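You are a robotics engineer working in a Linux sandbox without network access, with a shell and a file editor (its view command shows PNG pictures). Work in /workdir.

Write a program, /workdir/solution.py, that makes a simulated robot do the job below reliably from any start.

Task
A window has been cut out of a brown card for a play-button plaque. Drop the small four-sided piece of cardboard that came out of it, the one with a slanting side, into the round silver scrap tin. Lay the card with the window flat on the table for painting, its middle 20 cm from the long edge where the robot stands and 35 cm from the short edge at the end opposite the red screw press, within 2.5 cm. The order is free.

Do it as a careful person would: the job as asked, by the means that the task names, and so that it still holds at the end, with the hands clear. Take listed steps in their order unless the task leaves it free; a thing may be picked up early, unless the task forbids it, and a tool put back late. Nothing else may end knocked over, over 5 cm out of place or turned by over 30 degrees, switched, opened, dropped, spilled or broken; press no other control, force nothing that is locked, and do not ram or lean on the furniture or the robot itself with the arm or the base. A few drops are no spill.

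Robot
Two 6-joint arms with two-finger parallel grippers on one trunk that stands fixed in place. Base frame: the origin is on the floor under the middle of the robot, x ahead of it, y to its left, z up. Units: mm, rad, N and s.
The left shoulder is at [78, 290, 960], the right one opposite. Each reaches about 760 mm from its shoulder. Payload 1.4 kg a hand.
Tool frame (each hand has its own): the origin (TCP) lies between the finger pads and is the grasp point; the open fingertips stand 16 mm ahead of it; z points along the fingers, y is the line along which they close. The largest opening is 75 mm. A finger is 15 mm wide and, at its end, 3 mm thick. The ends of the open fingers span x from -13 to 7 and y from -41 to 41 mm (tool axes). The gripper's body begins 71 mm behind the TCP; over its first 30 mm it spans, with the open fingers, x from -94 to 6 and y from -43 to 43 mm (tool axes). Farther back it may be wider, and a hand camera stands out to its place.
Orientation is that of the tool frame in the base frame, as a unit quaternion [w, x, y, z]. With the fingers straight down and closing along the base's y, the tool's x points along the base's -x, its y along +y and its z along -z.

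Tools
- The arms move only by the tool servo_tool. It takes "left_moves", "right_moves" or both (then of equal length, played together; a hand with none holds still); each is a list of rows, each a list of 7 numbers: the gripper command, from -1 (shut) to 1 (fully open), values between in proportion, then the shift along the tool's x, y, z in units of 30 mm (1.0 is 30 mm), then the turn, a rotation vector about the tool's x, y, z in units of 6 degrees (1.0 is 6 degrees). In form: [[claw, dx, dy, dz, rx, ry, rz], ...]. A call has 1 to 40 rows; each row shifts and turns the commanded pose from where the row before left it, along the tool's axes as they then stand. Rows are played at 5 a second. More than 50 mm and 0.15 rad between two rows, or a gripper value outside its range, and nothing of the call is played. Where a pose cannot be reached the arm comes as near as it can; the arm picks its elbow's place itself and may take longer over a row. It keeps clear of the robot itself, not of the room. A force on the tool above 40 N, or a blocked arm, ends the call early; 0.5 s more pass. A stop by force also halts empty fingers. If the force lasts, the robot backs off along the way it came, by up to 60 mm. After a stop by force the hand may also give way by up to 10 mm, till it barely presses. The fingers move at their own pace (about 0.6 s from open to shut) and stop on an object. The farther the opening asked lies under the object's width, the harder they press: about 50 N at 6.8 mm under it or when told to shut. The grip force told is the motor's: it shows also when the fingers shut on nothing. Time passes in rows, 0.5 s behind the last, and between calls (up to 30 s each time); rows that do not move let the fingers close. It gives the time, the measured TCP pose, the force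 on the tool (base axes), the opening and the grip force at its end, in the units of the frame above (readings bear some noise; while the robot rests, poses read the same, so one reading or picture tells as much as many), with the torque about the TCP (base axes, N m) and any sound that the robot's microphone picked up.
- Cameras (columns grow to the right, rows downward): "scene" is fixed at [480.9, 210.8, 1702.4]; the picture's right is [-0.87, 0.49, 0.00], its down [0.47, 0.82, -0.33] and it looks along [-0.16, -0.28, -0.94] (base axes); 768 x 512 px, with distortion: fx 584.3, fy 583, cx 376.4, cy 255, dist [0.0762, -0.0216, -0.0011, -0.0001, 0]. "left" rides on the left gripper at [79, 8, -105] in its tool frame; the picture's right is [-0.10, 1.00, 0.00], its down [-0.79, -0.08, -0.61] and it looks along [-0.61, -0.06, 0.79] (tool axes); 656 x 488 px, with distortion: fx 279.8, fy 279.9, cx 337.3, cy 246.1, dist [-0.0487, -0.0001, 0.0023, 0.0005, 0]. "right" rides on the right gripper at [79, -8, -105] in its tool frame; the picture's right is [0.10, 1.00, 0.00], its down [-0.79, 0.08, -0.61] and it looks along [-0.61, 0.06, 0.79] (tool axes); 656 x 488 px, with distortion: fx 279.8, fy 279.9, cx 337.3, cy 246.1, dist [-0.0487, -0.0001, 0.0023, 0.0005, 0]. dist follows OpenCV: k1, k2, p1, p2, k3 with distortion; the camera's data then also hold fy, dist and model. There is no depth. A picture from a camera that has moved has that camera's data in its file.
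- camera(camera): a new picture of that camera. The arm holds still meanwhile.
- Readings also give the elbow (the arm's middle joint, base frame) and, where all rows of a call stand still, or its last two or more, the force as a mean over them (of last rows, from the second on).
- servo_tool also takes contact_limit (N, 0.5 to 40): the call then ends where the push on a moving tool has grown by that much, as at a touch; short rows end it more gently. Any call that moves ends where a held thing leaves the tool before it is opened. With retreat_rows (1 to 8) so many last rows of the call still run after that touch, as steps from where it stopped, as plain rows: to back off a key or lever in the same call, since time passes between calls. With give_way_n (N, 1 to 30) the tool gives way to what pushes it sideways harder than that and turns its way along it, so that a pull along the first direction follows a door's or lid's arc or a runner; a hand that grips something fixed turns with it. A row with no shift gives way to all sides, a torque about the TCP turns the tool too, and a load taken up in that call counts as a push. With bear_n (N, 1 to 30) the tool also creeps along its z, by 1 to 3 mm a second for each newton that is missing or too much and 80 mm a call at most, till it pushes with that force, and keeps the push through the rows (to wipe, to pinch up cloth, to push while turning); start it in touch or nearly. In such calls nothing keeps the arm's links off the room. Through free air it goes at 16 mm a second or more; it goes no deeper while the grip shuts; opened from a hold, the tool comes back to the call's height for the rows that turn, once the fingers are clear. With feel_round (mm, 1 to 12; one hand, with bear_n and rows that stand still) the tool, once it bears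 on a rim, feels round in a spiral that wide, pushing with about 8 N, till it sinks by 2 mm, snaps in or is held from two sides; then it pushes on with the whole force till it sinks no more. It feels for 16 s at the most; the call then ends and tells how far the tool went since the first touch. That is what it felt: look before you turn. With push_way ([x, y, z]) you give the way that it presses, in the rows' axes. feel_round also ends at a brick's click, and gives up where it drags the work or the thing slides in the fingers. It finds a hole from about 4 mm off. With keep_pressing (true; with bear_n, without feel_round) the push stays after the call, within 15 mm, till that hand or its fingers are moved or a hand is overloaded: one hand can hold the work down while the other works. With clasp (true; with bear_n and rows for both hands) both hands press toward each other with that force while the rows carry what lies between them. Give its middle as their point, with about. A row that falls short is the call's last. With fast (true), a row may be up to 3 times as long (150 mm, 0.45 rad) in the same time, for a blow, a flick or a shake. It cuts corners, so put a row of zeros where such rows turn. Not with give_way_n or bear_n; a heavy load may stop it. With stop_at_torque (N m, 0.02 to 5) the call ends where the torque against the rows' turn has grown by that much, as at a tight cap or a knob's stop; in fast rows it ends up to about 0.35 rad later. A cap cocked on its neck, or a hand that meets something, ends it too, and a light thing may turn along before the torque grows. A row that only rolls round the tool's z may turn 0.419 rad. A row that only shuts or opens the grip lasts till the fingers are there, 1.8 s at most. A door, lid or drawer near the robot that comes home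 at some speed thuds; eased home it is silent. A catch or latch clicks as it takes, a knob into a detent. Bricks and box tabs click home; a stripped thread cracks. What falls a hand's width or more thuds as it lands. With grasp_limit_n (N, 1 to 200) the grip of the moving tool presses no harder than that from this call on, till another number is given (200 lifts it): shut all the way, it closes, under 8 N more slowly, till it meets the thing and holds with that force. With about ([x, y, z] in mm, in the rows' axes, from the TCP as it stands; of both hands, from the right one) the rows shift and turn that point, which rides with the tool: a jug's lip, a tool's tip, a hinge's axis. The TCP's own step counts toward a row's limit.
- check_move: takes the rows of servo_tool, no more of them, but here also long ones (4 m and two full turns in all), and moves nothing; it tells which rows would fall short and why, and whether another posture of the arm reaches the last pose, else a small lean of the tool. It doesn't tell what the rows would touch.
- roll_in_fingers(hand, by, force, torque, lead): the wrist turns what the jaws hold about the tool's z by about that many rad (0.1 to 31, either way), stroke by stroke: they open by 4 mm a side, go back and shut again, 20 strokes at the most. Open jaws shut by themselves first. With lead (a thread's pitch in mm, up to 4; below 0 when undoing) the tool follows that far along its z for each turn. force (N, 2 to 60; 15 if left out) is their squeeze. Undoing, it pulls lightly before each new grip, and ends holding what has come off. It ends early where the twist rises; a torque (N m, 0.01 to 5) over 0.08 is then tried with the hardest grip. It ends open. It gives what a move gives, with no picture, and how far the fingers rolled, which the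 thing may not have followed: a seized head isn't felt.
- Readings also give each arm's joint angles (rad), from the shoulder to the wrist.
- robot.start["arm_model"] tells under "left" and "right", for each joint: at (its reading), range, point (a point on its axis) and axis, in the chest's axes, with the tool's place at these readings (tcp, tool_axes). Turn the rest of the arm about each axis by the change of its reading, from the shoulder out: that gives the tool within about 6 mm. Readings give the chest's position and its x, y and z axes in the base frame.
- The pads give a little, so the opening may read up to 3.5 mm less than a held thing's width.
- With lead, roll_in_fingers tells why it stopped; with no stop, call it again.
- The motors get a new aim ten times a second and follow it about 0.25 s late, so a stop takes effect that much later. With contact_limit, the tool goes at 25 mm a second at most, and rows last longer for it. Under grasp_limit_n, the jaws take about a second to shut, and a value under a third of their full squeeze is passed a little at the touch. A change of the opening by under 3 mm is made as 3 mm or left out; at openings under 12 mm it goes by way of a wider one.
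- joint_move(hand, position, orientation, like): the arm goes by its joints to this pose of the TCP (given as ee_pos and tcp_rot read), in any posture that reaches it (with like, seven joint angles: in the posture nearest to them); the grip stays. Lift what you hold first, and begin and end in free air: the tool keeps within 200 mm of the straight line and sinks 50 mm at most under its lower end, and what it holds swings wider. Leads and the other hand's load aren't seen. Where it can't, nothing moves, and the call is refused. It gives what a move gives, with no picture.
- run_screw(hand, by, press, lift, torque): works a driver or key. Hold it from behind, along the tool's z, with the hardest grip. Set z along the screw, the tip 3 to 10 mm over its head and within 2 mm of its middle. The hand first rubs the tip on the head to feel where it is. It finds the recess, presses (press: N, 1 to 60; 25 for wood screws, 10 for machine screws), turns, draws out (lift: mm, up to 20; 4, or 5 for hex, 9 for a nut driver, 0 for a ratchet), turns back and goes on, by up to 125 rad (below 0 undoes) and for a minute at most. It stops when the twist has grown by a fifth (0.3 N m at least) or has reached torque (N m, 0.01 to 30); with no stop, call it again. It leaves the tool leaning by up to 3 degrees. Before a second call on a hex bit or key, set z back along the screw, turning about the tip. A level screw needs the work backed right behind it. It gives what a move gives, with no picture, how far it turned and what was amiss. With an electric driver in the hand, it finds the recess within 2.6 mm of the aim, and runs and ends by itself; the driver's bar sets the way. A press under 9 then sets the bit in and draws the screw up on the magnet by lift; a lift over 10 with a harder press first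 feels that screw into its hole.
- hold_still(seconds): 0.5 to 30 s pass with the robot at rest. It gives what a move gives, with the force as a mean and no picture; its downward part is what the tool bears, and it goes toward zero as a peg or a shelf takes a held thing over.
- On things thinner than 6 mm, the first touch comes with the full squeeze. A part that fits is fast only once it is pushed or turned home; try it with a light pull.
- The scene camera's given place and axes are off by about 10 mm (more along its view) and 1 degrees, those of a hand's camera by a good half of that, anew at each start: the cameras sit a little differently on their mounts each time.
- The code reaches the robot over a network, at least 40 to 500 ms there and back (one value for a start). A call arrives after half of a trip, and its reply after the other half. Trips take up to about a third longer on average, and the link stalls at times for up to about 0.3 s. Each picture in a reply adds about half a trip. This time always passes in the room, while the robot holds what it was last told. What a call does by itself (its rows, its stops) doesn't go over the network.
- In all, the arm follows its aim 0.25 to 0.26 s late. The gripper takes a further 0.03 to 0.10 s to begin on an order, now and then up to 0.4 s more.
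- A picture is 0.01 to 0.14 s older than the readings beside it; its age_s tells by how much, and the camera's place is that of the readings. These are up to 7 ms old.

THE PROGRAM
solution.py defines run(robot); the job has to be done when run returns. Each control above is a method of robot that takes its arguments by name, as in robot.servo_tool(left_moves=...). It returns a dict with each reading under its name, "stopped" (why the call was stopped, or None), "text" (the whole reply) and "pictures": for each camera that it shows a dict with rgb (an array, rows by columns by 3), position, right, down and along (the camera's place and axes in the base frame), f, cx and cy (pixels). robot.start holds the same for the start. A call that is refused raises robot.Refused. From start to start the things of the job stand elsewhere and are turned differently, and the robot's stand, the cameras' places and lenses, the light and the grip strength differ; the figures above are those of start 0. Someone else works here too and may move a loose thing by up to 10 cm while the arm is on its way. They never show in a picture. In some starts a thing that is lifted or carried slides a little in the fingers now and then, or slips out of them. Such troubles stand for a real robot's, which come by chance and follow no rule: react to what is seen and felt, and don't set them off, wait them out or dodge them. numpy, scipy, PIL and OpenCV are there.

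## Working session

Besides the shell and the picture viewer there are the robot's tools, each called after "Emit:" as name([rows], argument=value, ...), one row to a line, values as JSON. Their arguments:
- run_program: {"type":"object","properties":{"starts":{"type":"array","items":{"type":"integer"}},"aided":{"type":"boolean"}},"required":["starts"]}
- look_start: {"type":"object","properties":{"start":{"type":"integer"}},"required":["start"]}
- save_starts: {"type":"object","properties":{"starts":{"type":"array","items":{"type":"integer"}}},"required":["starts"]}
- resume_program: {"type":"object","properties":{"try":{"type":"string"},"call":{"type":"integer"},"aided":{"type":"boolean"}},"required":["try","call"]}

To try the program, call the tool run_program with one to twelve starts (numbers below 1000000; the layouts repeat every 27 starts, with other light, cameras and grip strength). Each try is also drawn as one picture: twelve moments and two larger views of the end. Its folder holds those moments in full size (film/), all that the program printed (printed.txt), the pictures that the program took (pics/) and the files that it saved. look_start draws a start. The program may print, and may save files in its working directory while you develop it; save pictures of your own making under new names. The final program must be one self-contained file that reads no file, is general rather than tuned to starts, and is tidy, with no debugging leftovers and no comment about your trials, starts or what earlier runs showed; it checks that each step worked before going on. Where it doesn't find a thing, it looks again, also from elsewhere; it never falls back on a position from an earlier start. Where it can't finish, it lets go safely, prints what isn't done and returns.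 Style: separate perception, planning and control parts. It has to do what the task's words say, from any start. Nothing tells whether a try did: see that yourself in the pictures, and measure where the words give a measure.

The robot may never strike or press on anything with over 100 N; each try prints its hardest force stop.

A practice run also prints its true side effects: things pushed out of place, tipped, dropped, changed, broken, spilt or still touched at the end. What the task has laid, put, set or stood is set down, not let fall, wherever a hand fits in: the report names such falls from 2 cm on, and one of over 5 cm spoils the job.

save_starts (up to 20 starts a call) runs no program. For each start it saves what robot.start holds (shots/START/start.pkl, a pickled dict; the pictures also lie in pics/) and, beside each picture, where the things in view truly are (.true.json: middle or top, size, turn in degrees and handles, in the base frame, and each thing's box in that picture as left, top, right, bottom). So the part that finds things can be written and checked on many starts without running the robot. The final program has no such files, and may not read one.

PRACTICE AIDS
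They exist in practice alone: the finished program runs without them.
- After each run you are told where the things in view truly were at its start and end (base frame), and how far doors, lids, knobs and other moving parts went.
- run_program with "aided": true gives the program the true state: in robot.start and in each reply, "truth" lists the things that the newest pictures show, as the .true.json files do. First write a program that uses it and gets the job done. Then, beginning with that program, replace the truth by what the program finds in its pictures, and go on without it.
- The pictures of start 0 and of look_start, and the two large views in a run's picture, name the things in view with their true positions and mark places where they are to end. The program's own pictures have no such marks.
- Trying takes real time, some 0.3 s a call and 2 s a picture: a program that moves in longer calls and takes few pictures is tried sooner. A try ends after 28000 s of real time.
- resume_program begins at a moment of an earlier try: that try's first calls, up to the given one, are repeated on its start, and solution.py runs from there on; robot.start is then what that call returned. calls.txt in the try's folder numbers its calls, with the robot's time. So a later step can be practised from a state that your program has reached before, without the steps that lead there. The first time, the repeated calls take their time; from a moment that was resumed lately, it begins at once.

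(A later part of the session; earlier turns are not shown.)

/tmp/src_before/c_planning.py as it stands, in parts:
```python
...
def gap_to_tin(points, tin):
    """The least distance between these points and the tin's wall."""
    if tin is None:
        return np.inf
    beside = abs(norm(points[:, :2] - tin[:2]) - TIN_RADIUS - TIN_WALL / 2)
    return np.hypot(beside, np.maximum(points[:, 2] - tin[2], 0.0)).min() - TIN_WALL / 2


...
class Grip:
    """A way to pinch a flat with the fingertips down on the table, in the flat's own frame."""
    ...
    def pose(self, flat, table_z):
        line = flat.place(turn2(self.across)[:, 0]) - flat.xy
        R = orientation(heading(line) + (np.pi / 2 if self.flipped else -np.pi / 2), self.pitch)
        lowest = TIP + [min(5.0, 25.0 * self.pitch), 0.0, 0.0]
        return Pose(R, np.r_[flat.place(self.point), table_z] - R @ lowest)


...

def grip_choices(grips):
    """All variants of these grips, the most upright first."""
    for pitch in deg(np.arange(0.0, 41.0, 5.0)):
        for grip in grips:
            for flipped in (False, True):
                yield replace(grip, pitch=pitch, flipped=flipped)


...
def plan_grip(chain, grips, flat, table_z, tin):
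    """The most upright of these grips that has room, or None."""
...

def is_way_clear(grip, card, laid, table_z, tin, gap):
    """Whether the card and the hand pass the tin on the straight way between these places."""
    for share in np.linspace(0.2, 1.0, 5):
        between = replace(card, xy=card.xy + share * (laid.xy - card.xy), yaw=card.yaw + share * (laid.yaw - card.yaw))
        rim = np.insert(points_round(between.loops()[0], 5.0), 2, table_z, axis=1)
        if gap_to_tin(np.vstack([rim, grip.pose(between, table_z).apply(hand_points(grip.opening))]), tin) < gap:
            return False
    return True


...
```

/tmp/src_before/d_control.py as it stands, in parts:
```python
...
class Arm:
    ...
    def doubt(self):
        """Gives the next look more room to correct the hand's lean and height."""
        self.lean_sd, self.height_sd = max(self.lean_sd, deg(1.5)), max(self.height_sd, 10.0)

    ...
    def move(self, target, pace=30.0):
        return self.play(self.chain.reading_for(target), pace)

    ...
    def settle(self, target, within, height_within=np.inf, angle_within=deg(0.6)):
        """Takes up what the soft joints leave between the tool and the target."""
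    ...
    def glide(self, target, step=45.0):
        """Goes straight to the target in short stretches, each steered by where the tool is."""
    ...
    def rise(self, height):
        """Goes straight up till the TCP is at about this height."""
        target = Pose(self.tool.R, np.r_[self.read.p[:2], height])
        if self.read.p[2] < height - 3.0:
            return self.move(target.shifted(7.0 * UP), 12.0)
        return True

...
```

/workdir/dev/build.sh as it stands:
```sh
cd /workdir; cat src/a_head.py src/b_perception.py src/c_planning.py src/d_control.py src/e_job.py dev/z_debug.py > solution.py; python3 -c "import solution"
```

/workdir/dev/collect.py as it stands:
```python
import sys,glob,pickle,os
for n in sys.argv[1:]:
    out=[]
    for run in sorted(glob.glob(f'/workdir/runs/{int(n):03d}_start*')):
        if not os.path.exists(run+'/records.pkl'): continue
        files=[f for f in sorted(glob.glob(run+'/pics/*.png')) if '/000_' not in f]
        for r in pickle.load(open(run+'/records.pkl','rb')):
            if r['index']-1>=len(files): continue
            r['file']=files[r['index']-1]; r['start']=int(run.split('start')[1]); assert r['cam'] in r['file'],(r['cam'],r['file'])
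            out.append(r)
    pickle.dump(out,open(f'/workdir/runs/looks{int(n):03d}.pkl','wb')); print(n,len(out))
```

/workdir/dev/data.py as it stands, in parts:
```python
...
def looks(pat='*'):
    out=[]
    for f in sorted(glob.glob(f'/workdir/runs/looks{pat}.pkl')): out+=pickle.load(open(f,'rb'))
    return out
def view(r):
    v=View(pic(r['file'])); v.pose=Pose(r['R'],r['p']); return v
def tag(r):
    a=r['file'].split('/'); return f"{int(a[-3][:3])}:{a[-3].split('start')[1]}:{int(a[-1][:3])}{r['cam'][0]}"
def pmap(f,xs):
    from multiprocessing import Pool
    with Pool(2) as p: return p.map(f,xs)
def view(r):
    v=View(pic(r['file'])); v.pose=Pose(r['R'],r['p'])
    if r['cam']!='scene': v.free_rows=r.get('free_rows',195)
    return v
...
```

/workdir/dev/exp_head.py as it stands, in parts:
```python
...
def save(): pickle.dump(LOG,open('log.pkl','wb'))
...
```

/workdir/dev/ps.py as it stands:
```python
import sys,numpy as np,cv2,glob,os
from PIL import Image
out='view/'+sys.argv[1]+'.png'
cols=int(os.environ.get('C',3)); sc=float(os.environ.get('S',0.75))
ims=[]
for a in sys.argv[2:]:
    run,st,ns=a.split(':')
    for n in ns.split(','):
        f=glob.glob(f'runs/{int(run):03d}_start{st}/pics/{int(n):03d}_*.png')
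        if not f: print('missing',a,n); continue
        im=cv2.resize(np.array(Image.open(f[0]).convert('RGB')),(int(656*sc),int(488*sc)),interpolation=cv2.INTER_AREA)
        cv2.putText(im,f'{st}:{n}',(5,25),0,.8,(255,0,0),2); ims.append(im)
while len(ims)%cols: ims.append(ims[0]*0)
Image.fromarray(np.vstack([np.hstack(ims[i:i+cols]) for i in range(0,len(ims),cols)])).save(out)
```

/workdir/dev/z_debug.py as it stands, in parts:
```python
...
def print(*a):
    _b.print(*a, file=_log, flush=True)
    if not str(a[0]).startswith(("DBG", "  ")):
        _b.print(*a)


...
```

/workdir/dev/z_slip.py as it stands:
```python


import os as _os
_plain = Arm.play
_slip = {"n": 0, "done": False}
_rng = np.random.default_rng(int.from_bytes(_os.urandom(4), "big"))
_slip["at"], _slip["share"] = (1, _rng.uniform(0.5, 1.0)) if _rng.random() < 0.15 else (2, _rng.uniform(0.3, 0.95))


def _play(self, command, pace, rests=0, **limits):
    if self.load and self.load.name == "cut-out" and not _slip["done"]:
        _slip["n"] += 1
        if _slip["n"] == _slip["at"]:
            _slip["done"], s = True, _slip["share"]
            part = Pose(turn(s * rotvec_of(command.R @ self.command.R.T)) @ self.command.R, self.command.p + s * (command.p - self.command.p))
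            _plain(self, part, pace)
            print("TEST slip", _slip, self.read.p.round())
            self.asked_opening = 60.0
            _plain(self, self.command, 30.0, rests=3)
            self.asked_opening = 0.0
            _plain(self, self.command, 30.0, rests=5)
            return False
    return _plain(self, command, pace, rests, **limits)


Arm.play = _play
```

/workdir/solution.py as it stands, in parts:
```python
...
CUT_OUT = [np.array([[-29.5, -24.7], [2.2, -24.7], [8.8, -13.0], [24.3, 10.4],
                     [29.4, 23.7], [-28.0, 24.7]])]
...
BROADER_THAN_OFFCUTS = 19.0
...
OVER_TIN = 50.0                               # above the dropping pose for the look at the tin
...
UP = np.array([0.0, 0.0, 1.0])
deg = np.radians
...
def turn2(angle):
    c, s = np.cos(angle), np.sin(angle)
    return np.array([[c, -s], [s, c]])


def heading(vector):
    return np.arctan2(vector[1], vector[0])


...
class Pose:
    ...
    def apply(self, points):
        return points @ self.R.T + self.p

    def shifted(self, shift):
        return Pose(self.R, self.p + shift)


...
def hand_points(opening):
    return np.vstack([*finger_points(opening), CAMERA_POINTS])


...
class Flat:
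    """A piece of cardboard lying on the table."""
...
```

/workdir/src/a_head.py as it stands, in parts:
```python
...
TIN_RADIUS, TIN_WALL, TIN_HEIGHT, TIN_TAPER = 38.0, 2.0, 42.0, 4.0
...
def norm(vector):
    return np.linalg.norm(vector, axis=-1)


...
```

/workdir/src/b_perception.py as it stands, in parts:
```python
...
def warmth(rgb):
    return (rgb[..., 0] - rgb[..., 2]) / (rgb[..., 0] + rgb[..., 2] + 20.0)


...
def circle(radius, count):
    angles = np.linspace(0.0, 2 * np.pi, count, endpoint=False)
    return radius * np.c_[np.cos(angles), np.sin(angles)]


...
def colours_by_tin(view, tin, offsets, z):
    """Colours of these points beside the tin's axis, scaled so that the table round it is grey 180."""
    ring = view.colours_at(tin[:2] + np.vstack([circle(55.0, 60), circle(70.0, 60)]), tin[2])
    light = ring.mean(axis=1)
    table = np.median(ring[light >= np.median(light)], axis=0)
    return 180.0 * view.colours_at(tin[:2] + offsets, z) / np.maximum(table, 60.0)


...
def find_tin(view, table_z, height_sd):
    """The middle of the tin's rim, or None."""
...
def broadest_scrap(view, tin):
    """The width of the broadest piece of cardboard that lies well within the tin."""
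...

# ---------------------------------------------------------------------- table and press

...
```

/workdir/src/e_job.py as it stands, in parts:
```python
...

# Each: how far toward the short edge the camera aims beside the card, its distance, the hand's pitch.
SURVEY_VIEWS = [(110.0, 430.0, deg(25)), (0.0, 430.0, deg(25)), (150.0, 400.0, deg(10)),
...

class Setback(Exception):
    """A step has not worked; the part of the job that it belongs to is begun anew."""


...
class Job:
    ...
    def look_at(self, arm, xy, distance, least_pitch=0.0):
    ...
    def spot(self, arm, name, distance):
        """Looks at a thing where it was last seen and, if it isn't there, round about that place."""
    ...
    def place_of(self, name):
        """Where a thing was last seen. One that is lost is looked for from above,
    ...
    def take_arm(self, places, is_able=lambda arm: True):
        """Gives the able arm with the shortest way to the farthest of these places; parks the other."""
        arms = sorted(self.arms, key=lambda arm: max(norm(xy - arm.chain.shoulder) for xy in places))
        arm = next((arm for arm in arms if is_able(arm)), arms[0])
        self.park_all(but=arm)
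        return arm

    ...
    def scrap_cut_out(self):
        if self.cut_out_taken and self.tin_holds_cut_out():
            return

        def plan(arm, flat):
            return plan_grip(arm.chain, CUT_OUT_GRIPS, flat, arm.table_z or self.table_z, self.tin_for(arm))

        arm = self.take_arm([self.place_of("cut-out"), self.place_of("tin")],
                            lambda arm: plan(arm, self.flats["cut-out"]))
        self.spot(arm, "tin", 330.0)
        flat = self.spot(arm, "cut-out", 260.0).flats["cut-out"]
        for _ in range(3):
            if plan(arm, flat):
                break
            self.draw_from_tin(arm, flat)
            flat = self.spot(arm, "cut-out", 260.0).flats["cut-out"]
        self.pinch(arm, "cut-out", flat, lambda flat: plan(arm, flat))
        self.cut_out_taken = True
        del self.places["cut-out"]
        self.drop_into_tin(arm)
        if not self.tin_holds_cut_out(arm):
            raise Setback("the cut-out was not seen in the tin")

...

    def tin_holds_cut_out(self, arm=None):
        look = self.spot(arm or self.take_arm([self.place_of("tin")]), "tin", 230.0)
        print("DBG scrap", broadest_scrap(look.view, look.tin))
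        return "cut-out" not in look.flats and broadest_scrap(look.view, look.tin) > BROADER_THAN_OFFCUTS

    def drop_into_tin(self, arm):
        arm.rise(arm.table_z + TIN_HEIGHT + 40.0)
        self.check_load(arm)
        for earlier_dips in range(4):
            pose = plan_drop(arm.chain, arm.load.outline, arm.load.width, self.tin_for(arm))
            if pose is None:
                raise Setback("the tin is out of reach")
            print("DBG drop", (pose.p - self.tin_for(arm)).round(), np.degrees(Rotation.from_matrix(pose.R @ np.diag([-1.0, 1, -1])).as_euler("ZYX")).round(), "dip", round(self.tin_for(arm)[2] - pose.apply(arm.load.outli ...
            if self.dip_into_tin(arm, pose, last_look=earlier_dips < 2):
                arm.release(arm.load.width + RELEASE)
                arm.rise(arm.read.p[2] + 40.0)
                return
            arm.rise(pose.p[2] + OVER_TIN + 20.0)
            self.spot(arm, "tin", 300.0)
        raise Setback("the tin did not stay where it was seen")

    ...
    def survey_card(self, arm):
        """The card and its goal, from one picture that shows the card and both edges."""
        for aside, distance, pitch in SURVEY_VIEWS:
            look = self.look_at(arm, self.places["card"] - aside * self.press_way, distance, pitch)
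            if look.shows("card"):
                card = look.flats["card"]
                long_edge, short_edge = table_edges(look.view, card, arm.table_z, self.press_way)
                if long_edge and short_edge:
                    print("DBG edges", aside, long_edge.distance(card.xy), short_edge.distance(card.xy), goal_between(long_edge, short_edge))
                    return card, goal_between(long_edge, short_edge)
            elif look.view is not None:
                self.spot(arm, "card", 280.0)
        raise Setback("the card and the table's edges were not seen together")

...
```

```bash
cd /workdir && python3 dev/collect.py 19 20 21; for s in 77 81 82; do grep -A8 "TEST slip" runs/021_start$s/log.txt | cut -c1-150; ls runs/021_start$s/pics | grep "right.png" | tail -2; done; grep -B22 -A6 "edges were not" runs/021_start75/log.txt | cut -c1-170; ls runs/021_start75/pics | grep left.png | tr '\n' ' '
```

```text
19 64
20 174
21 164
TEST slip {'n': 2, 'done': True, 'at': 2, 'share': 0.8102298300221606} [ 397. -118.  864.]
   TRUE cardboard cut-out (412.0, -109.0, 804.0) -68.0 0 in tool [30.  2. 55.] tool tilt 40 opening 59.8
Setback: the cut-out slipped out of the fingers
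   pic #11 call 35 right
DBG look right {} tin [ 433.8 -124.7  802.4] z 758.7 [-1.8  2.4  0.3] True 
DBG scrap 34.92849839314596
   pic #12 call 38 left
DBG look left {'card': ([404.2, 260.4], 0.1, False)} tin None z 750.1 [-4.  -0.6  0. ] True 
DBG edges 110.0 130.07282260727567 180.32886075975875 [472.92642439  90.33714024]
032_right.png
043_right.png
TEST slip {'n': 2, 'done': True, 'at': 2, 'share': 0.8493173520207646} [ 474. -207.  864.]
   TRUE cardboard cut-out (497.0, -196.0, 804.0) -76.0 6 in tool [27.  7. 59.] tool tilt 46 opening 59.6
Setback: the cut-out slipped out of the fingers
   pic #12 call 41 right
DBG look right {} tin [ 503.6 -231.2  802.8] z 758.5 [-0.1  1.   1.3] True 
DBG scrap 20.396078054371138
   pic #13 call 44 left
DBG look left {'card': ([454.1, 217.0], 0.0, False)} tin None z 762.5 [ 1.2  1.3 -1.5] True 
DBG edges 110.0 129.94772675676563 179.67193532656484 [523.76460758  46.38772414]
039_right.png
050_right.png
TEST slip {'n': 2, 'done': True, 'at': 2, 'share': 0.8233805692323448} [ 550. -184.  862.]
   TRUE cardboard cut-out (565.0, -180.0, 804.0) -80.0 0 in tool [30.  1. 51.] tool tilt 40 opening 59.8
Setback: the cut-out slipped out of the fingers
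   pic #9 call 26 right
DBG look right {'cut-out': ([566.9, -181.5], 8.9, False)} tin None z 800.3 [0.7 0.3 1.9] True 
   pic #10 call 28 right
DBG look right {} tin None z 800.3 [0.7 0.3 1.9] True 
   pic #11 call 30 right
DBG look right {'card': ([507.5, 167.5], -1.0, False)} tin [ 585.5 -195.1  802.8] z 760.0 [-0.5  1.1  1.7] True 
035_right.png
037_right.png
DBG look left {'card': ([551.8, 269.6], -0.1, False)} tin None z 757.7 [-0.3  1.7  0.2] True 
   TRUE window card (643.0, 267.0, 761.0) -90.0 0 
DBG settle [-1.2  1.5  0. ] [ 0.2  0.8 -0.2]
DBG settle [2.6 0.5 0. ] [-0.  -0.6 -0.1]
DBG settle [0.8 0.4 0. ] [ 0.  -0.4  0. ]
   pic #22 call 66 left
DBG look left {} tin None z 757.7 [-0.3  1.7  0.2] True 
Setback: the card did not stay where it was seen
   pic #23 call 69 left
DBG look left {} tin None z 757.7 [-0.3  1.7  0.2] True 
   pic #24 call 71 left
DBG look left {'card': ([644.2, 265.8], -0.0, False)} tin None z 757.0 [-0.2  1.9  0.2] True 
   pic #25 call 73 left
DBG look left {'card': ([645.8, 265.2], 0.1, False)} tin [ 621.2 -203.7  796.3] z 755.9 [-0.3  1.8  0.2] True 
   pic #26 call 75 left
DBG look left {'card': ([645.1, 265.7], 0.2, False)} tin None z 756.5 [-0.2  1.6  0.3] True 
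   pic #27 call 77 left
DBG look left {} tin None z 756.5 [-0.2  1.6  0.3] True 
   pic #28 call 79 left
DBG look left {'card': ([645.2, 266.7], -0.0, False)} tin None z 757.6 [-0.2  1.8  0.2] True 
   pic #29 call 81 left
DBG look left {'card': ([644.0, 265.7], -0.1, False)} tin None z 757.2 [-0.1  1.9  0.2] True 
Setback: the card and the table's edges were not seen together
   pic #30 call 83 left
DBG look left {'card': ([645.8, 265.5], 0.2, False)} tin None z 755.4 [-0.2  1.8  0.3] True 
   pic #31 call 85 left
DBG look left {'card': ([646.6, 266.3], 0.1, False)} tin [ 621.6 -202.2  796.3] z 754.5 [-0.2  1.8  0.2] True 
DBG edges 0.0 225.65591057037057 183.45595795820617 [621.18164591  99.8641507 ]
DBG Grip(point=(-22.0, 29.6), across=1.5707963267948966, width=12.5, opening=36.0, pitch=np.float64(0.4363323129985824), flipped=False)
000_left.png 002_left.png 073_left.png 076_left.png 082_left.png 085_left.png 088_left.png 090_left.png 092_left.png 095_left.png 097_left.png 099_left.png 102_left.png 104_left.png 106_left.png 112_left.png 116_left.png 131_left.png 
```

```bash
cd /workdir && ls runs/021_start75/pics | grep png | grep -v ^000 | sed -n '23,31p' | tr '\n' ' '; C=3 S=0.7 python3 dev/ps.py a 21:77:43 21:81:50 21:82:37 21:75:88,92,95,97,99,102
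```

```text
085_left.png 088_left.png 090_left.png 092_left.png 095_left.png 097_left.png 099_left.png 102_left.png 104_left.png 
```

View /workdir/view/a.png

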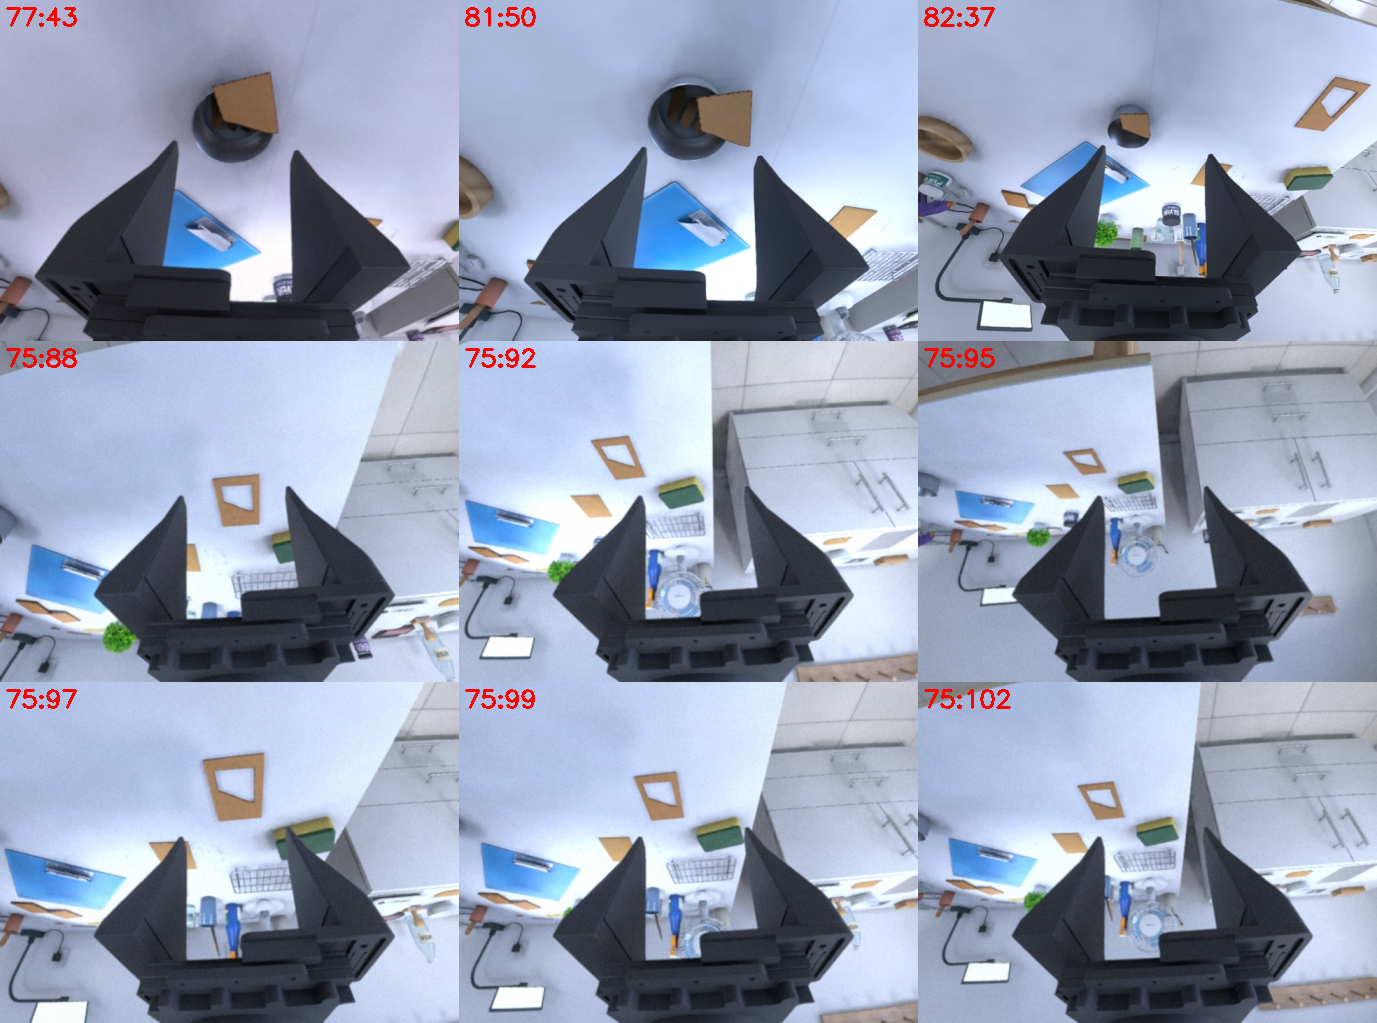

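```bash
cd /workdir && cat > dev/tc.py <<'E'
import os; os.environ['OMP_NUM_THREADS']='1'
import sys;sys.path.insert(0,'/workdir/dev')
from data import *
cv2.setNumThreads(1)
def cov(view,tin,steps):
    ways = circle(1.0, 90)
    rings = np.array([(TIN_RADIUS + step) * ways for step in steps])
    return int((warmth(colours_by_tin(view, tin, rings, tin[2])) > 0.21).all(axis=0).sum())
def one(r):
    v=view(r); t=find_tin(v,r['z'],r['height_sd']); c=r['truth'].get('cardboard cut-out')
    if t is None or norm(v.pose.p-t)>360: return None
    return tag(r),None if c is None else (int(c[0][2]),c[2]),cov(v,t,(-4,0,4)),cov(v,t,(-3,0,3,6)),round(broadest_scrap(v,t))
L=[r for r in looks(sys.argv[1]) if r['cam']=='right' and r.get('load') is None and r['p'][2]>r['z']+120 and r['index']>8]
R=[x for x in pmap(one,L) if x]
print(len(R)); 
for x in R:
    if x[2]>0: print(*x)
print([ (x[1],x[4]) for x in R if x[1] and 770<x[1][0]<800])
E
python3 dev/tc.py '0[12][016789]'
```

```text
Traceback (most recent call last):
  File "/workdir/dev/tc.py", line 13, in <module>
    L=[r for r in looks(sys.argv[1]) if r['cam']=='right' and r.get('load') is None and r['p'][2]>r['z']+120 and r['index']>8]
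                                                                                                                 ~^^^^^^^^^
KeyError: 'index'
```

```bash
cd /workdir && sed -i "s/r\['index'\]>8/r.get('index',0)>8/" dev/tc.py && python3 dev/tc.py '0[12][016789]'
```

```text
108
21:77:43r (804, 0) 25 14 35
21:81:50r (804, 6) 17 16 20
[((780, 28), 34), ((781, 25), 37), ((783, 33), 38), ((782, 27), 38), ((781, 28), 37), ((780, 27), 35), ((781, 25), 38), ((781, 29), 38), ((781, 27), 34), ((780, 26), 32), ((781, 28), 35), ((782, 31), 37), ((780, 26), 32), ((782, 30), 36), ((781, 29), 36), ((781, 29), 30), ((782, 30), 39), ((783, 31), 39), ((780, 28), 38), ((782, 29), 40), ((782, 28), 34), ((782, 27), 36), ((780, 26), 34), ((781, 25), 37), ((781, 25), 38), ((780, 27), 33), ((781, 28), 37), ((781, 26), 37), ((781, 27), 34), ((782, 30), 37), ((781, 25), 33), ((782, 32), 35), ((781, 25), 36), ((781, 26), 37), ((780, 27), 31), ((782, 28), 38), ((782, 31), 36), ((781, 29), 38), ((782, 29), 39), ((781, 30), 25), ((780, 25), 33), ((782, 31), 38)]
```

```bash
cd /workdir && python3 - <<'E'
p='src/b_perception.py'; s=open(p).read()
s=s.replace('''# ---------------------------------------------------------------------- table and press''','''def way_to_overhang(view, tin):
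    """The heading from the tin's axis to a piece of cardboard that lies across its rim, or None."""
    ways = circle(1.0, 90)
    rings = np.array([(TIN_RADIUS + step) * ways for step in (-4.0, 0.0, 4.0)])
    covered = (warmth(colours_by_tin(view, tin, rings, tin[2])) > 0.21).all(axis=0)
    print("DBG overhang", covered.sum())
    return heading(ways[covered].mean(axis=0)) if covered.sum() >= 7 else None


# ---------------------------------------------------------------------- table and press''')
open(p,'w').write(s)

p='src/c_planning.py'; s=open(p).read()
s=s.replace('''

def grip_choices(''','''RIM_PUSHES = [Grip((0.0, 0.0), np.pi / 2, 0.0, 22.0)]


def grip_choices(''',1)
s=s.replace('''def is_way_clear(''','''def plan_push(chain, tin, way):
    """For a piece that lies across the rim at this heading: the opening, and the poses between which
    the fingertips, a little under the rim's level, push it into the tin's mouth. Or None."""
    outward, tips_z = np.r_[turn2(way)[:, 0], 0.0], tin[2] - 9.0
    beyond = Flat(CUT_OUT, (tin + 2.5 * TIN_RADIUS * outward)[:2], way)
    push = plan_grip(chain, RIM_PUSHES, beyond, tips_z, tin)
    if push is None:
        return None
    start = end = push.pose(beyond, tips_z)
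    while gap_to_tin(end.apply(hand_points(push.opening)), tin) > 2.0:
        end = end.shifted(-outward)
    return push.opening, start, end


def is_way_clear(''')
open(p,'w').write(s)

p='src/d_control.py'; s=open(p).read()
s=s.replace("max(self.height_sd, 10.0)","max(self.height_sd, 8.0)")
open(p,'w').write(s)

p='src/e_job.py'; s=open(p).read()
a=s.index('# Each: how far toward'); b=s.index('class Setback')
s=s[:a]+'''# Each: how far from the card the camera aims toward the short edge and toward the robot,
# its distance, and the hand's least pitch.
SURVEY_VIEWS = [(110.0, 0.0, 430.0, deg(25)), (20.0, 70.0, 430.0, deg(25)), (150.0, 0.0, 400.0, deg(10)),
                (0.0, 0.0, 430.0, deg(25)), (20.0, 130.0, 400.0, deg(15)), (60.0, 0.0, 380.0, deg(5))]


'''+s[b:]
s=s.replace('''        for aside, distance, pitch in SURVEY_VIEWS:
            look = self.look_at(arm, self.places["card"] - aside * self.press_way, distance, pitch)
''','''        for aside, back, distance, pitch in SURVEY_VIEWS:
            look = self.look_at(arm, self.places["card"] - aside * self.press_way - [back, 0.0], distance, pitch)
''')
s=s.replace('''        if self.cut_out_taken and self.tin_holds_cut_out():
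            return
''','''        if self.cut_out_taken and self.see_it_into_tin(self.take_arm([self.place_of("tin")])):
            return
''')
s=s.replace("if not self.tin_holds_cut_out(arm):","if not self.see_it_into_tin(arm):")
a=s.index('    def tin_holds_cut_out'); b=s.index('    def drop_into_tin')
s=s[:a]+'''    def see_it_into_tin(self, arm):
        """Whether the cut-out lies in the tin. If it has come to rest across the rim, it is pushed in."""
        for _ in range(3):
            look = self.spot(arm, "tin", 230.0)
            way = way_to_overhang(look.view, look.tin)
            if way is None:
                print("DBG scrap", broadest_scrap(look.view, look.tin))
                return "cut-out" not in look.flats and broadest_scrap(look.view, look.tin) > BROADER_THAN_OFFCUTS
            self.push_off_rim(arm, look.tin, way)
        raise Setback("the cut-out lies across the tin's rim")

    def push_off_rim(self, arm, tin, way):
        plan = plan_push(arm.chain, tin, way)
        if plan is None:
            raise Setback("the cut-out on the tin's rim is out of reach")
        arm.asked_opening, start, end = plan
        print("DBG push", np.degrees(way), (start.p - tin).round(), (end.p - tin).round(), np.degrees(Rotation.from_matrix(start.R @ np.diag([-1.0, 1, -1])).as_euler("ZYX")).round())
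        arm.move(start.shifted(UP * OVER_TIN), 25.0)
        arm.move(start.shifted(UP * 7.0), 12.0)
        if arm.settle(start, 2.0, 2.0, deg(2)) and arm.glide(end, step=20.0):
            arm.settle(end, 2.0, 3.0, deg(2))
        arm.rise(start.p[2] + OVER_TIN)

'''+s[b:]
open(p,'w').write(s)
E
sed -i 's/^_slip\["at"\], _slip\["share"\] = .*/_slip["at"], _slip["share"] = 2, _rng.uniform(0.72, 0.9)/' dev/z_slip.py
sh dev/build.sh; rm -f log.txt; cat dev/z_slip.py >> solution.py; grep -n "RIM_PUSHES" -B3 -A3 src/c_planning.py | head -20
```

```text
109-              Grip((-23.0, -30.3), np.pi / 2, 11.5, 36.0)]
110-CUT_OUT_TOUCHES = [Grip(point, across, 0.0, 14.0) for across in deg([90, 45, 135, 0])
111-                   for point in ((-7.0, 3.0), (-12.0, -8.0), (-12.0, 10.0), (3.0, 10.0))]
112:RIM_PUSHES = [Grip((0.0, 0.0), np.pi / 2, 0.0, 22.0)]
113-
114-
115-def grip_choices(grips):
--
155-    the fingertips, a little under the rim's level, push it into the tin's mouth. Or None."""
156-    outward, tips_z = np.r_[turn2(way)[:, 0], 0.0], tin[2] - 9.0
157-    beyond = Flat(CUT_OUT, (tin + 2.5 * TIN_RADIUS * outward)[:2], way)
158:    push = plan_grip(chain, RIM_PUSHES, beyond, tips_z, tin)
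159-    if push is None:
160-        return None
161-    start = end = push.pose(beyond, tips_z)
```

Emit:
run_program(starts=[77,81,82,83,84,85,86,87], aided=true)

```text
start 77: the program ran to its end; ended at 132 s after 76 calls; force stops 0; side effects: none; picture: runs/022_start77/film.png
truly, at the start (base frame, mm): cardboard cut-out middle [374.0, -40.0, 761.0], turned -90.0 degrees; scrap tin middle [433.0, -121.0, 781.0], turned 175.0 degrees; window card middle [400.0, 270.0, 761.0], turned -90.0 degrees; front strip top [400.0, -350.0, 760.0], turned -90.0 degrees; cardboard offcut middle [433.0, -121.0, 765.0], turned 177.0 degrees; cardboard offcut middle [433.0, -139.0, 765.0], turned -177.0 degrees; cardboard offcut middle [434.0, -103.0, 765.0], turned 171.0 degrees; board clip middle [665.0, -136.0, 776.0], turned to -0.0 degrees (shut 0.0, open 28.0); face card middle [645.0, 125.0, 761.0], turned -96.0 degrees; sponge middle [600.0, 375.0, 776.0]
truly, at the end (base frame, mm): cardboard cut-out middle [428.0, -114.0, 786.0], turned -59.0 degrees; scrap tin middle [433.0, -121.0, 781.0], turned 175.0 degrees; window card middle [471.0, 96.0, 761.0], turned -90.0 degrees; front strip top [400.0, -350.0, 760.0], turned -90.0 degrees; press-out ring middle [588.0, -540.0, 775.0], turned -90.0 degrees; sponge middle [600.0, 375.0, 776.0]; cardboard offcut middle [433.0, -139.0, 765.0], turned -177.0 degrees; cardboard offcut middle [433.0, -121.0, 765.0], turned 177.0 degrees; cardboard offcut middle [434.0, -103.0, 765.0], turned 171.0 degrees
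truly, parts that move: board clip turns from 0 (shut) to 28 (open) degrees: -0 at the start, -0 to -0 on the way, -0 at the end
TEST slip {'n': 2, 'done': True, 'at': 2, 'share': 0.7992198382401791} [ 415. -117.  870.]
Setback: the cut-out slipped out of the fingers
Setback: the cut-out was not found
Done: the cut-out is in the tin and the card lies at its place.

start 81: the program ran to its end; ended at 141 s after 103 calls; force stops 0; side effects: none; picture: runs/022_start81/film.png
truly, at the start (base frame, mm): cardboard cut-out middle [424.0, -90.0, 761.0], turned -90.0 degrees; scrap tin middle [504.0, -230.0, 781.0], turned 157.0 degrees; window card middle [450.0, 220.0, 761.0], turned -90.0 degrees; front strip top [450.0, -400.0, 760.0], turned -90.0 degrees; cardboard offcut middle [504.0, -230.0, 765.0], turned 159.0 degrees; cardboard offcut middle [499.0, -247.0, 765.0], turned 165.0 degrees; cardboard offcut middle [510.0, -213.0, 765.0], turned 153.0 degrees; face card middle [695.0, 75.0, 761.0], turned -96.0 degrees; sponge middle [650.0, 325.0, 776.0]
truly, at the end (base frame, mm): cardboard cut-out middle [508.0, -230.0, 782.0], turned -64.0 degrees; scrap tin middle [504.0, -230.0, 781.0], turned 157.0 degrees; window card middle [521.0, 48.0, 761.0], turned -89.0 degrees; front strip top [450.0, -400.0, 760.0], turned -90.0 degrees; cardboard offcut middle [499.0, -247.0, 765.0], turned 165.0 degrees; cardboard offcut middle [510.0, -213.0, 765.0], turned 153.0 degrees; press-out ring middle [638.0, -590.0, 775.0], turned -90.0 degrees; sponge middle [650.0, 325.0, 776.0]
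truly, parts that move: board clip turns from 0 (shut) to 28 (open) degrees: -0 at the start, -0 to -0 on the way, -0 at the end
TEST slip {'n': 2, 'done': True, 'at': 2, 'share': 0.7810386682490206} [ 453. -206.  863.]
Setback: the cut-out slipped out of the fingers
Done: the cut-out is in the tin and the card lies at its place.

start 82: the program ran to its end; ended at 386 s after 213 calls; force stops 0; side effects: none; picture: runs/022_start82/film.png
truly, at the start (base frame, mm): cardboard cut-out middle [474.0, -140.0, 761.0], turned -90.0 degrees; scrap tin middle [586.0, -192.0, 781.0], turned -109.0 degrees; window card middle [500.0, 170.0, 761.0], turned -90.0 degrees; front strip top [500.0, -450.0, 760.0], turned -90.0 degrees
truly, at the end (base frame, mm): cardboard cut-out middle [581.0, -190.0, 781.0], turned -84.0 degrees; scrap tin middle [586.0, -192.0, 781.0], turned -109.0 degrees; window card middle [571.0, -3.0, 761.0], turned -89.0 degrees; front strip top [500.0, -450.0, 760.0], turned -90.0 degrees; cardboard offcut middle [586.0, -192.0, 765.0], turned -106.0 degrees; cardboard offcut middle [603.0, -196.0, 765.0], turned -101.0 degrees; press-out ring middle [688.0, -640.0, 775.0], turned -90.0 degrees
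truly, parts that move: board clip turns from 0 (shut) to 28 (open) degrees: -0 at the start, -0 to -0 on the way, -0 at the end
TEST slip {'n': 2, 'done': True, 'at': 2, 'share': 0.8488787989321647} [ 552. -187.  863.]
Setback: the cut-out slipped out of the fingers
Setback: the cut-out was not found
Setback: the cut-out was not found
Setback: the cut-out was not found
Setback: the cut-out was not found
Setback: the cut-out was not found
Setback: the cut-out was not found
Setback: the cut-out was not found
Not done: the cut-out is not in the tin (the cut-out was not found).

start 83: the program ran to its end; ended at 136 s after 93 calls; force stops 0; side effects: none; picture: runs/022_start83/film.png
truly, at the start (base frame, mm): cardboard cut-out middle [424.0, -140.0, 761.0], turned -90.0 degrees; scrap tin middle [515.0, -327.0, 781.0], turned 172.0 degrees; window card middle [450.0, 170.0, 761.0], turned -90.0 degrees; front strip top [450.0, -450.0, 760.0], turned -90.0 degrees; cardboard offcut middle [516.0, -309.0, 765.0], turned 168.0 degrees; cardboard offcut middle [515.0, -327.0, 765.0], turned 174.0 degrees; cardboard offcut middle [514.0, -345.0, 765.0], turned 180.0 degrees
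truly, at the end (base frame, mm): cardboard cut-out middle [514.0, -327.0, 780.0], turned -110.0 degrees; scrap tin middle [515.0, -327.0, 781.0], turned 172.0 degrees; window card middle [522.0, 0.0, 761.0], turned -89.0 degrees; front strip top [450.0, -450.0, 760.0], turned -90.0 degrees; cardboard offcut middle [514.0, -345.0, 765.0], turned 180.0 degrees; press-out ring middle [638.0, -640.0, 775.0], turned -90.0 degrees; sponge middle [650.0, 275.0, 776.0]
truly, parts that move: board clip turns from 0 (shut) to 28 (open) degrees: -0 at the start, -0 to -0 on the way, -0 at the end
TEST slip {'n': 2, 'done': True, 'at': 2, 'share': 0.7782607070796053} [ 477. -284.  861.]
Setback: the cut-out slipped out of the fingers
Done: the cut-out is in the tin and the card lies at its place.

start 84: the program ran to its end; ended at 106 s after 61 calls; force stops 0; side effects: none; picture: runs/022_start84/film.png
truly, at the start (base frame, mm): cardboard cut-out middle [424.0, -190.0, 761.0], turned -90.0 degrees; scrap tin middle [521.0, -230.0, 781.0], turned 175.0 degrees; window card middle [450.0, 120.0, 761.0], turned -90.0 degrees; front strip top [450.0, -500.0, 760.0], turned -90.0 degrees; cardboard offcut middle [522.0, -212.0, 765.0], turned 171.0 degrees; cardboard offcut middle [521.0, -230.0, 765.0], turned 177.0 degrees; cardboard offcut middle [521.0, -248.0, 765.0], turned -177.0 degrees
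truly, at the end (base frame, mm): cardboard cut-out middle [521.0, -233.0, 780.0], turned -70.0 degrees; scrap tin middle [521.0, -230.0, 781.0], turned 175.0 degrees; window card middle [520.0, -50.0, 761.0], turned -89.0 degrees; front strip top [450.0, -500.0, 760.0], turned -90.0 degrees; cardboard offcut middle [521.0, -248.0, 765.0], turned -177.0 degrees; cardboard offcut middle [522.0, -212.0, 765.0], turned 171.0 degrees; press-out ring middle [638.0, -690.0, 775.0], turned -90.0 degrees; sponge middle [650.0, 225.0, 776.0]
truly, parts that move: board clip turns from 0 (shut) to 28 (open) degrees: -0 at the start, -0 to -0 on the way, -0 at the end
TEST slip {'n': 2, 'done': True, 'at': 2, 'share': 0.8527416154550056} [ 480. -240.  867.]
Setback: the cut-out slipped out of the fingers
Done: the cut-out is in the tin and the card lies at its place.

start 85: the program ran to its end; ended at 78 s after 53 calls; force stops 0; side effects: none; picture: runs/022_start85/film.png
truly, at the start (base frame, mm): cardboard cut-out middle [374.0, -40.0, 761.0], turned -90.0 degrees; scrap tin middle [455.0, -2.0, 781.0], turned 73.0 degrees; window card middle [400.0, 270.0, 761.0], turned -90.0 degrees; front strip top [400.0, -350.0, 760.0], turned -90.0 degrees; cardboard offcut middle [437.0, 1.0, 765.0], turned 81.0 degrees; cardboard offcut middle [455.0, -2.0, 765.0], turned 75.0 degrees; press-out ring middle [588.0, -540.0, 775.0], turned -90.0 degrees; cardboard offcut middle [473.0, -6.0, 765.0], turned 69.0 degrees
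truly, at the end (base frame, mm): cardboard cut-out middle [457.0, -4.0, 781.0], turned -28.0 degrees; scrap tin middle [455.0, -2.0, 781.0], turned 73.0 degrees; window card middle [477.0, 104.0, 761.0], turned -88.0 degrees; front strip top [400.0, -350.0, 760.0], turned -90.0 degrees; press-out ring middle [588.0, -540.0, 775.0], turned -90.0 degrees; sponge middle [600.0, 375.0, 776.0]
truly, parts that move: board clip turns from 0 (shut) to 28 (open) degrees: -0 at the start, -0 to -0 on the way, -0 at the end
TEST slip {'n': 2, 'done': True, 'at': 2, 'share': 0.7797079541567917} [425.  -7. 867.]
Setback: the cut-out slipped out of the fingers
Done: the cut-out is in the tin and the card lies at its place.

start 86: the program ran to its end; ended at 119 s after 63 calls; force stops 0; side effects: none; picture: runs/022_start86/film.png
truly, at the start (base frame, mm): cardboard cut-out middle [474.0, -140.0, 761.0], turned -90.0 degrees; scrap tin middle [555.0, -217.0, 781.0], turned -22.0 degrees; window card middle [500.0, 170.0, 761.0], turned -90.0 degrees; front strip top [500.0, -450.0, 760.0], turned -90.0 degrees
truly, at the end (base frame, mm): cardboard cut-out middle [554.0, -215.0, 783.0], turned -60.0 degrees; scrap tin middle [555.0, -217.0, 781.0], turned -22.0 degrees; window card middle [573.0, 1.0, 761.0], turned -89.0 degrees; front strip top [500.0, -450.0, 760.0], turned -90.0 degrees; cardboard offcut middle [549.0, -234.0, 765.0], turned -26.0 degrees; cardboard offcut middle [560.0, -200.0, 765.0], turned -14.0 degrees; sponge middle [700.0, 275.0, 776.0]; press-out ring middle [688.0, -640.0, 775.0], turned -90.0 degrees
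truly, parts that move: board clip turns from 0 (shut) to 28 (open) degrees: -0 at the start, -0 to -0 on the way, -0 at the end
TEST slip {'n': 2, 'done': True, 'at': 2, 'share': 0.739067567765218} [ 525. -208.  866.]
Setback: the cut-out slipped out of the fingers
Done: the cut-out is in the tin and the card lies at its place.

start 87: the program ran to its end; ended at 103 s after 63 calls; force stops 0; side effects: none; picture: runs/022_start87/film.png
truly, at the start (base frame, mm): cardboard cut-out middle [374.0, -90.0, 761.0], turned -90.0 degrees; scrap tin middle [451.0, -118.0, 781.0], turned -87.0 degrees; window card middle [400.0, 220.0, 761.0], turned -90.0 degrees; front strip top [400.0, -400.0, 760.0], turned -90.0 degrees; cardboard offcut middle [433.0, -120.0, 765.0], turned -91.0 degrees; cardboard offcut middle [451.0, -118.0, 765.0], turned -85.0 degrees; cardboard offcut middle [469.0, -115.0, 765.0], turned -79.0 degrees; sponge middle [600.0, 325.0, 776.0]; board clip middle [665.0, -186.0, 776.0], turned to -0.0 degrees (shut 0.0, open 28.0); face card middle [645.0, 75.0, 761.0], turned -96.0 degrees
truly, at the end (base frame, mm): cardboard cut-out middle [453.0, -117.0, 780.0], turned -54.0 degrees; scrap tin middle [451.0, -118.0, 781.0], turned -87.0 degrees; window card middle [471.0, 61.0, 761.0], turned -88.0 degrees; front strip top [400.0, -400.0, 760.0], turned -90.0 degrees; sponge middle [600.0, 325.0, 776.0]; press-out ring middle [588.0, -590.0, 775.0], turned -90.0 degrees; cardboard offcut middle [433.0, -120.0, 765.0], turned -91.0 degrees; cardboard offcut middle [469.0, -115.0, 765.0], turned -79.0 degrees
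truly, parts that move: board clip turns from 0 (shut) to 28 (open) degrees: -0 at the start, -0 to -0 on the way, -0 at the end
TEST slip {'n': 2, 'done': True, 'at': 2, 'share': 0.7814878758538217} [ 432. -122.  875.]
Setback: the cut-out slipped out of the fingers
Done: the cut-out is in the tin and the card lies at its place.
```

```bash
cd /workdir && python3 dev/collect.py 22; for s in 77 82 81 83 84 86; do echo == $s; sed -n '/TEST slip/,/DBG look left/p' runs/022_start$s/log.txt | grep "TRUE cardb\|TRUE scrap\|push\|scrap\|overhang\|Setback" | cut -c1-120 | head -16; done; ls runs/022_start82/pics | grep right.png | tr '\n' ' ' | cut -c1-400;  ls runs/022_start77/pics | grep right.png | tr '\n' ' '
```

```text
22 207
== 77
   TRUE cardboard cut-out (428.0, -114.0, 786.0) -59.0 50 in tool [ 53. -28.  60.] tool tilt 29 opening 59.8
Setback: the cut-out slipped out of the fingers
DBG overhang 0
DBG scrap 18.973665961010276
== 82
   TRUE cardboard cut-out (564.0, -181.0, 804.0) -81.0 0 in tool [33.  2. 49.] tool tilt 41 opening 59.8
Setback: the cut-out slipped out of the fingers
DBG overhang 19
DBG push 164.0 [-91.  26.   7.] [-53.  15.   7.] [-16.  -5.   0.]
   TRUE cardboard cut-out (576.0, -189.0, 802.0) -92.0 7 
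   TRUE cardboard cut-out (581.0, -190.0, 781.0) -84.0 41 
DBG overhang 0
DBG scrap 10.770329614269007
== 81
   TRUE cardboard cut-out (462.0, -201.0, 761.0) -92.0 0 in tool [57.  3. 85.] tool tilt 38 opening 59.8
Setback: the cut-out slipped out of the fingers
DBG overhang 0
DBG scrap 12.649110640673518
   TRUE cardboard cut-out (463.0, -201.0, 761.0) -91.0 0 
   TRUE cardboard cut-out (443.0, -181.0, 761.0) -91.0 0 
   TRUE cardboard cut-out (439.0, -179.0, 761.0) -91.0 0 
   TRUE cardboard cut-out (442.0, -175.0, 761.0) -91.0 0 
   TRUE cardboard cut-out (437.0, -177.0, 823.0) -91.0 0 in tool [ 1. -2. 19.] tool tilt 1 opening 47.6
   TRUE cardboard cut-out (502.0, -232.0, 867.0) -56.0 32 in tool [ 0.  2. 19.] tool tilt 31 opening 47.6
   TRUE cardboard cut-out (502.0, -232.0, 868.0) -56.0 32 
   TRUE cardboard cut-out (506.0, -233.0, 851.0) -56.0 33 in tool [ 0.  3. 18.] tool tilt 32 opening 47.6
   TRUE cardboard cut-out (507.0, -235.0, 827.0) -56.0 33 in tool [-0.  2. 19.] tool tilt 32 opening 47.6
   TRUE cardboard cut-out (505.0, -235.0, 824.0) -55.0 33 in tool [ 1.  2. 19.] tool tilt 32 opening 47.6
   TRUE cardboard cut-out (508.0, -230.0, 782.0) -64.0 26 in tool [33. -7. 44.] tool tilt 32 opening 57.5
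DBG overhang 0
== 83
   TRUE cardboard cut-out (487.0, -281.0, 761.0) -132.0 0 in tool [60.  4. 81.] tool tilt 42 opening 59.7
Setback: the cut-out slipped out of the fingers
DBG overhang 0
DBG scrap 12.0
   TRUE cardboard cut-out (490.0, -277.0, 761.0) -133.0 0 
   TRUE cardboard cut-out (486.0, -279.0, 823.0) -133.0 1 in tool [ 1.  0. 15.] tool tilt 1 opening 47.9
   TRUE cardboard cut-out (510.0, -321.0, 867.0) -109.0 26 in tool [ 2.  0. 15.] tool tilt 26 opening 47.9
   TRUE cardboard cut-out (510.0, -322.0, 867.0) -109.0 26 
   TRUE cardboard cut-out (513.0, -324.0, 851.0) -109.0 27 in tool [ 1.  0. 16.] tool tilt 27 opening 47.9
   TRUE cardboard cut-out (512.0, -324.0, 851.0) -109.0 27 
   TRUE cardboard cut-out (510.0, -326.0, 824.0) -108.0 27 in tool [ 1.  0. 15.] tool tilt 27 opening 47.9
   TRUE cardboard cut-out (509.0, -326.0, 821.0) -108.0 27 in tool [ 1.  0. 15.] tool tilt 27 opening 47.9
   TRUE cardboard cut-out (507.0, -326.0, 884.0) -108.0 28 in tool [ 1.  0. 16.] tool tilt 28 opening 47.9
   TRUE cardboard cut-out (475.0, -335.0, 906.0) -90.0 35 in tool [ 1.  0. 19.] tool tilt 36 opening 47.9
   TRUE cardboard cut-out (476.0, -335.0, 906.0) -90.0 35 
   TRUE cardboard cut-out (504.0, -337.0, 920.0) -89.0 27 in tool [ 1. -0. 18.] tool tilt 28 opening 47.9
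== 84
   TRUE cardboard cut-out (521.0, -233.0, 780.0) -70.0 154 in tool [27.  2. 92.] tool tilt 42 opening 59.8
Setback: the cut-out slipped out of the fingers
DBG overhang 0
DBG scrap 39.44616584663204
== 86
   TRUE cardboard cut-out (542.0, -199.0, 804.0) -74.0 0 in tool [25. -5. 59.] tool tilt 30 opening 59.5
Setback: the cut-out slipped out of the fingers
DBG overhang 21
DBG push 120.00000000000001 [-48.  82.   7.] [-24.  41.   7.] [120.   0.   0.]
   TRUE cardboard cut-out (544.0, -203.0, 803.0) -74.0 5 
   TRUE cardboard cut-out (554.0, -215.0, 783.0) -60.0 38 
DBG overhang 0
DBG scrap 20.591260281974
000_right.png 005_right.png 008_right.png 011_right.png 013_right.png 019_right.png 022_right.png 033_right.png 043_right.png 060_right.png 062_right.png 065_right.png 067_right.png 071_right.png 088_right.png 090_right.png 093_right.png 095_right.png 099_right.png 114_right.png 116_right.png 118_right.png 121_right.png 124_right.png 139_right.png 142_right.png 144_right.png 146_right.png 150_righ
000_right.png 005_right.png 008_right.png 011_right.png 013_right.png 018_right.png 022_right.png 033_right.png 050_right.png 052_right.png 055_right.png 057_right.png 061_right.png 
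```

```bash
cd /workdir && sed -n '/TEST slip/,/DBG look left/p' runs/022_start83/log.txt | grep -v "TRUE\|settle\|touch\|pic #" | cut -c1-130 | sed -n '10,40p'; ls runs/022_start86/pics | grep right.png | tr '\n' ' '; ls runs/022_start83/pics | grep right.png | tr '\n' ' '; python3 - <<'E'
import glob,cv2,numpy as np
from PIL import Image
def crop(f):
    im=np.array(Image.open(f).convert('RGB'))[60:260,230:430]; im=cv2.resize(im,(330,330),interpolation=cv2.INTER_CUBIC); cv2.putText(im,f.split('start')[1][:2]+':'+f.split('/')[-1][:3],(5,25),0,.8,(255,0,0),2); return im
fs=['runs/022_start77/pics/033_right.png','runs/022_start77/pics/061_right.png','runs/022_start82/pics/043_right.png','runs/022_start82/pics/071_right.png']
fs+=[sorted(glob.glob(f'runs/022_start{s}/pics/*right.png'))[-1] for s in (86,84,85,87)]
ims=[crop(f) for f in fs]
Image.fromarray(np.vstack([np.hstack(ims[:4]),np.hstack(ims[4:])])).save('view/a.png')
E
```

```text
DBG look right {'cut-out': ([491.2, -284.2], -43.6, False)} tin None z 755.6 [-1.1  0.1 -0.8] True 
DBG look right {'cut-out': ([491.5, -284.2], -43.6, False)} tin None z 754.8 [-0.9  0.1 -0.8] True 
DBG closed 47.9
DBG drop [-9. 11. 32.] [ -3. -30. -30.] dip -2 r 35.5
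DBG dip 36.0 
DBG follow [ 0.6 -2.9  3.8] 1.0 0.98
DBG slide -1.5 0.87
DBG dip 12.0 
DBG follow [-0.1  0.1 -0.1] 0.96 0.96
DBG slide -1.0 0.85
DBG wall [-2.   2.   1.5] 0.75
DBG look right {} tin None z 754.8 [-0.9  0.1 -0.8] True 
DBG look right {} tin [ 515.5 -326.8  800.7] z 754.8 [-0.9  0.1 -0.8] True 
DBG drop [-11.  12.  32.] [ -3. -30. -30.] dip -2 r 35.5
DBG dip 36.0 
DBG follow [0.3 0.2 3.9] 1.0 0.97
DBG slide 1.5 0.9
DBG dip 12.0 
DBG follow [-0.1 -0.3  0.2] 0.89 0.88
DBG slide -1.5 0.87
DBG wall [-2.   1.   1.5] 0.82
DBG look right {} tin [ 515.2 -327.6  801.8] z 754.8 [-0.9  0.1 -0.8] True 
DBG overhang 0
DBG scrap 27.202941017470888
DBG look left {'card': ([451.0, 167.6], -0.3, False)} tin None z 757.5 [ 1.1 -1.1  3.1] True 
000_right.png 005_right.png 008_right.png 011_right.png 013_right.png 018_right.png 022_right.png 032_right.png 047_right.png 000_right.png 005_right.png 008_right.png 011_right.png 013_right.png 018_right.png 021_right.png 032_right.png 035_right.png 037_right.png 040_right.png 044_right.png 051_right.png 056_right.png 059_right.png 062_right.png 066_right.png 068_right.png 070_right.png 073_right.png 076_right.png 081_right.png 
```

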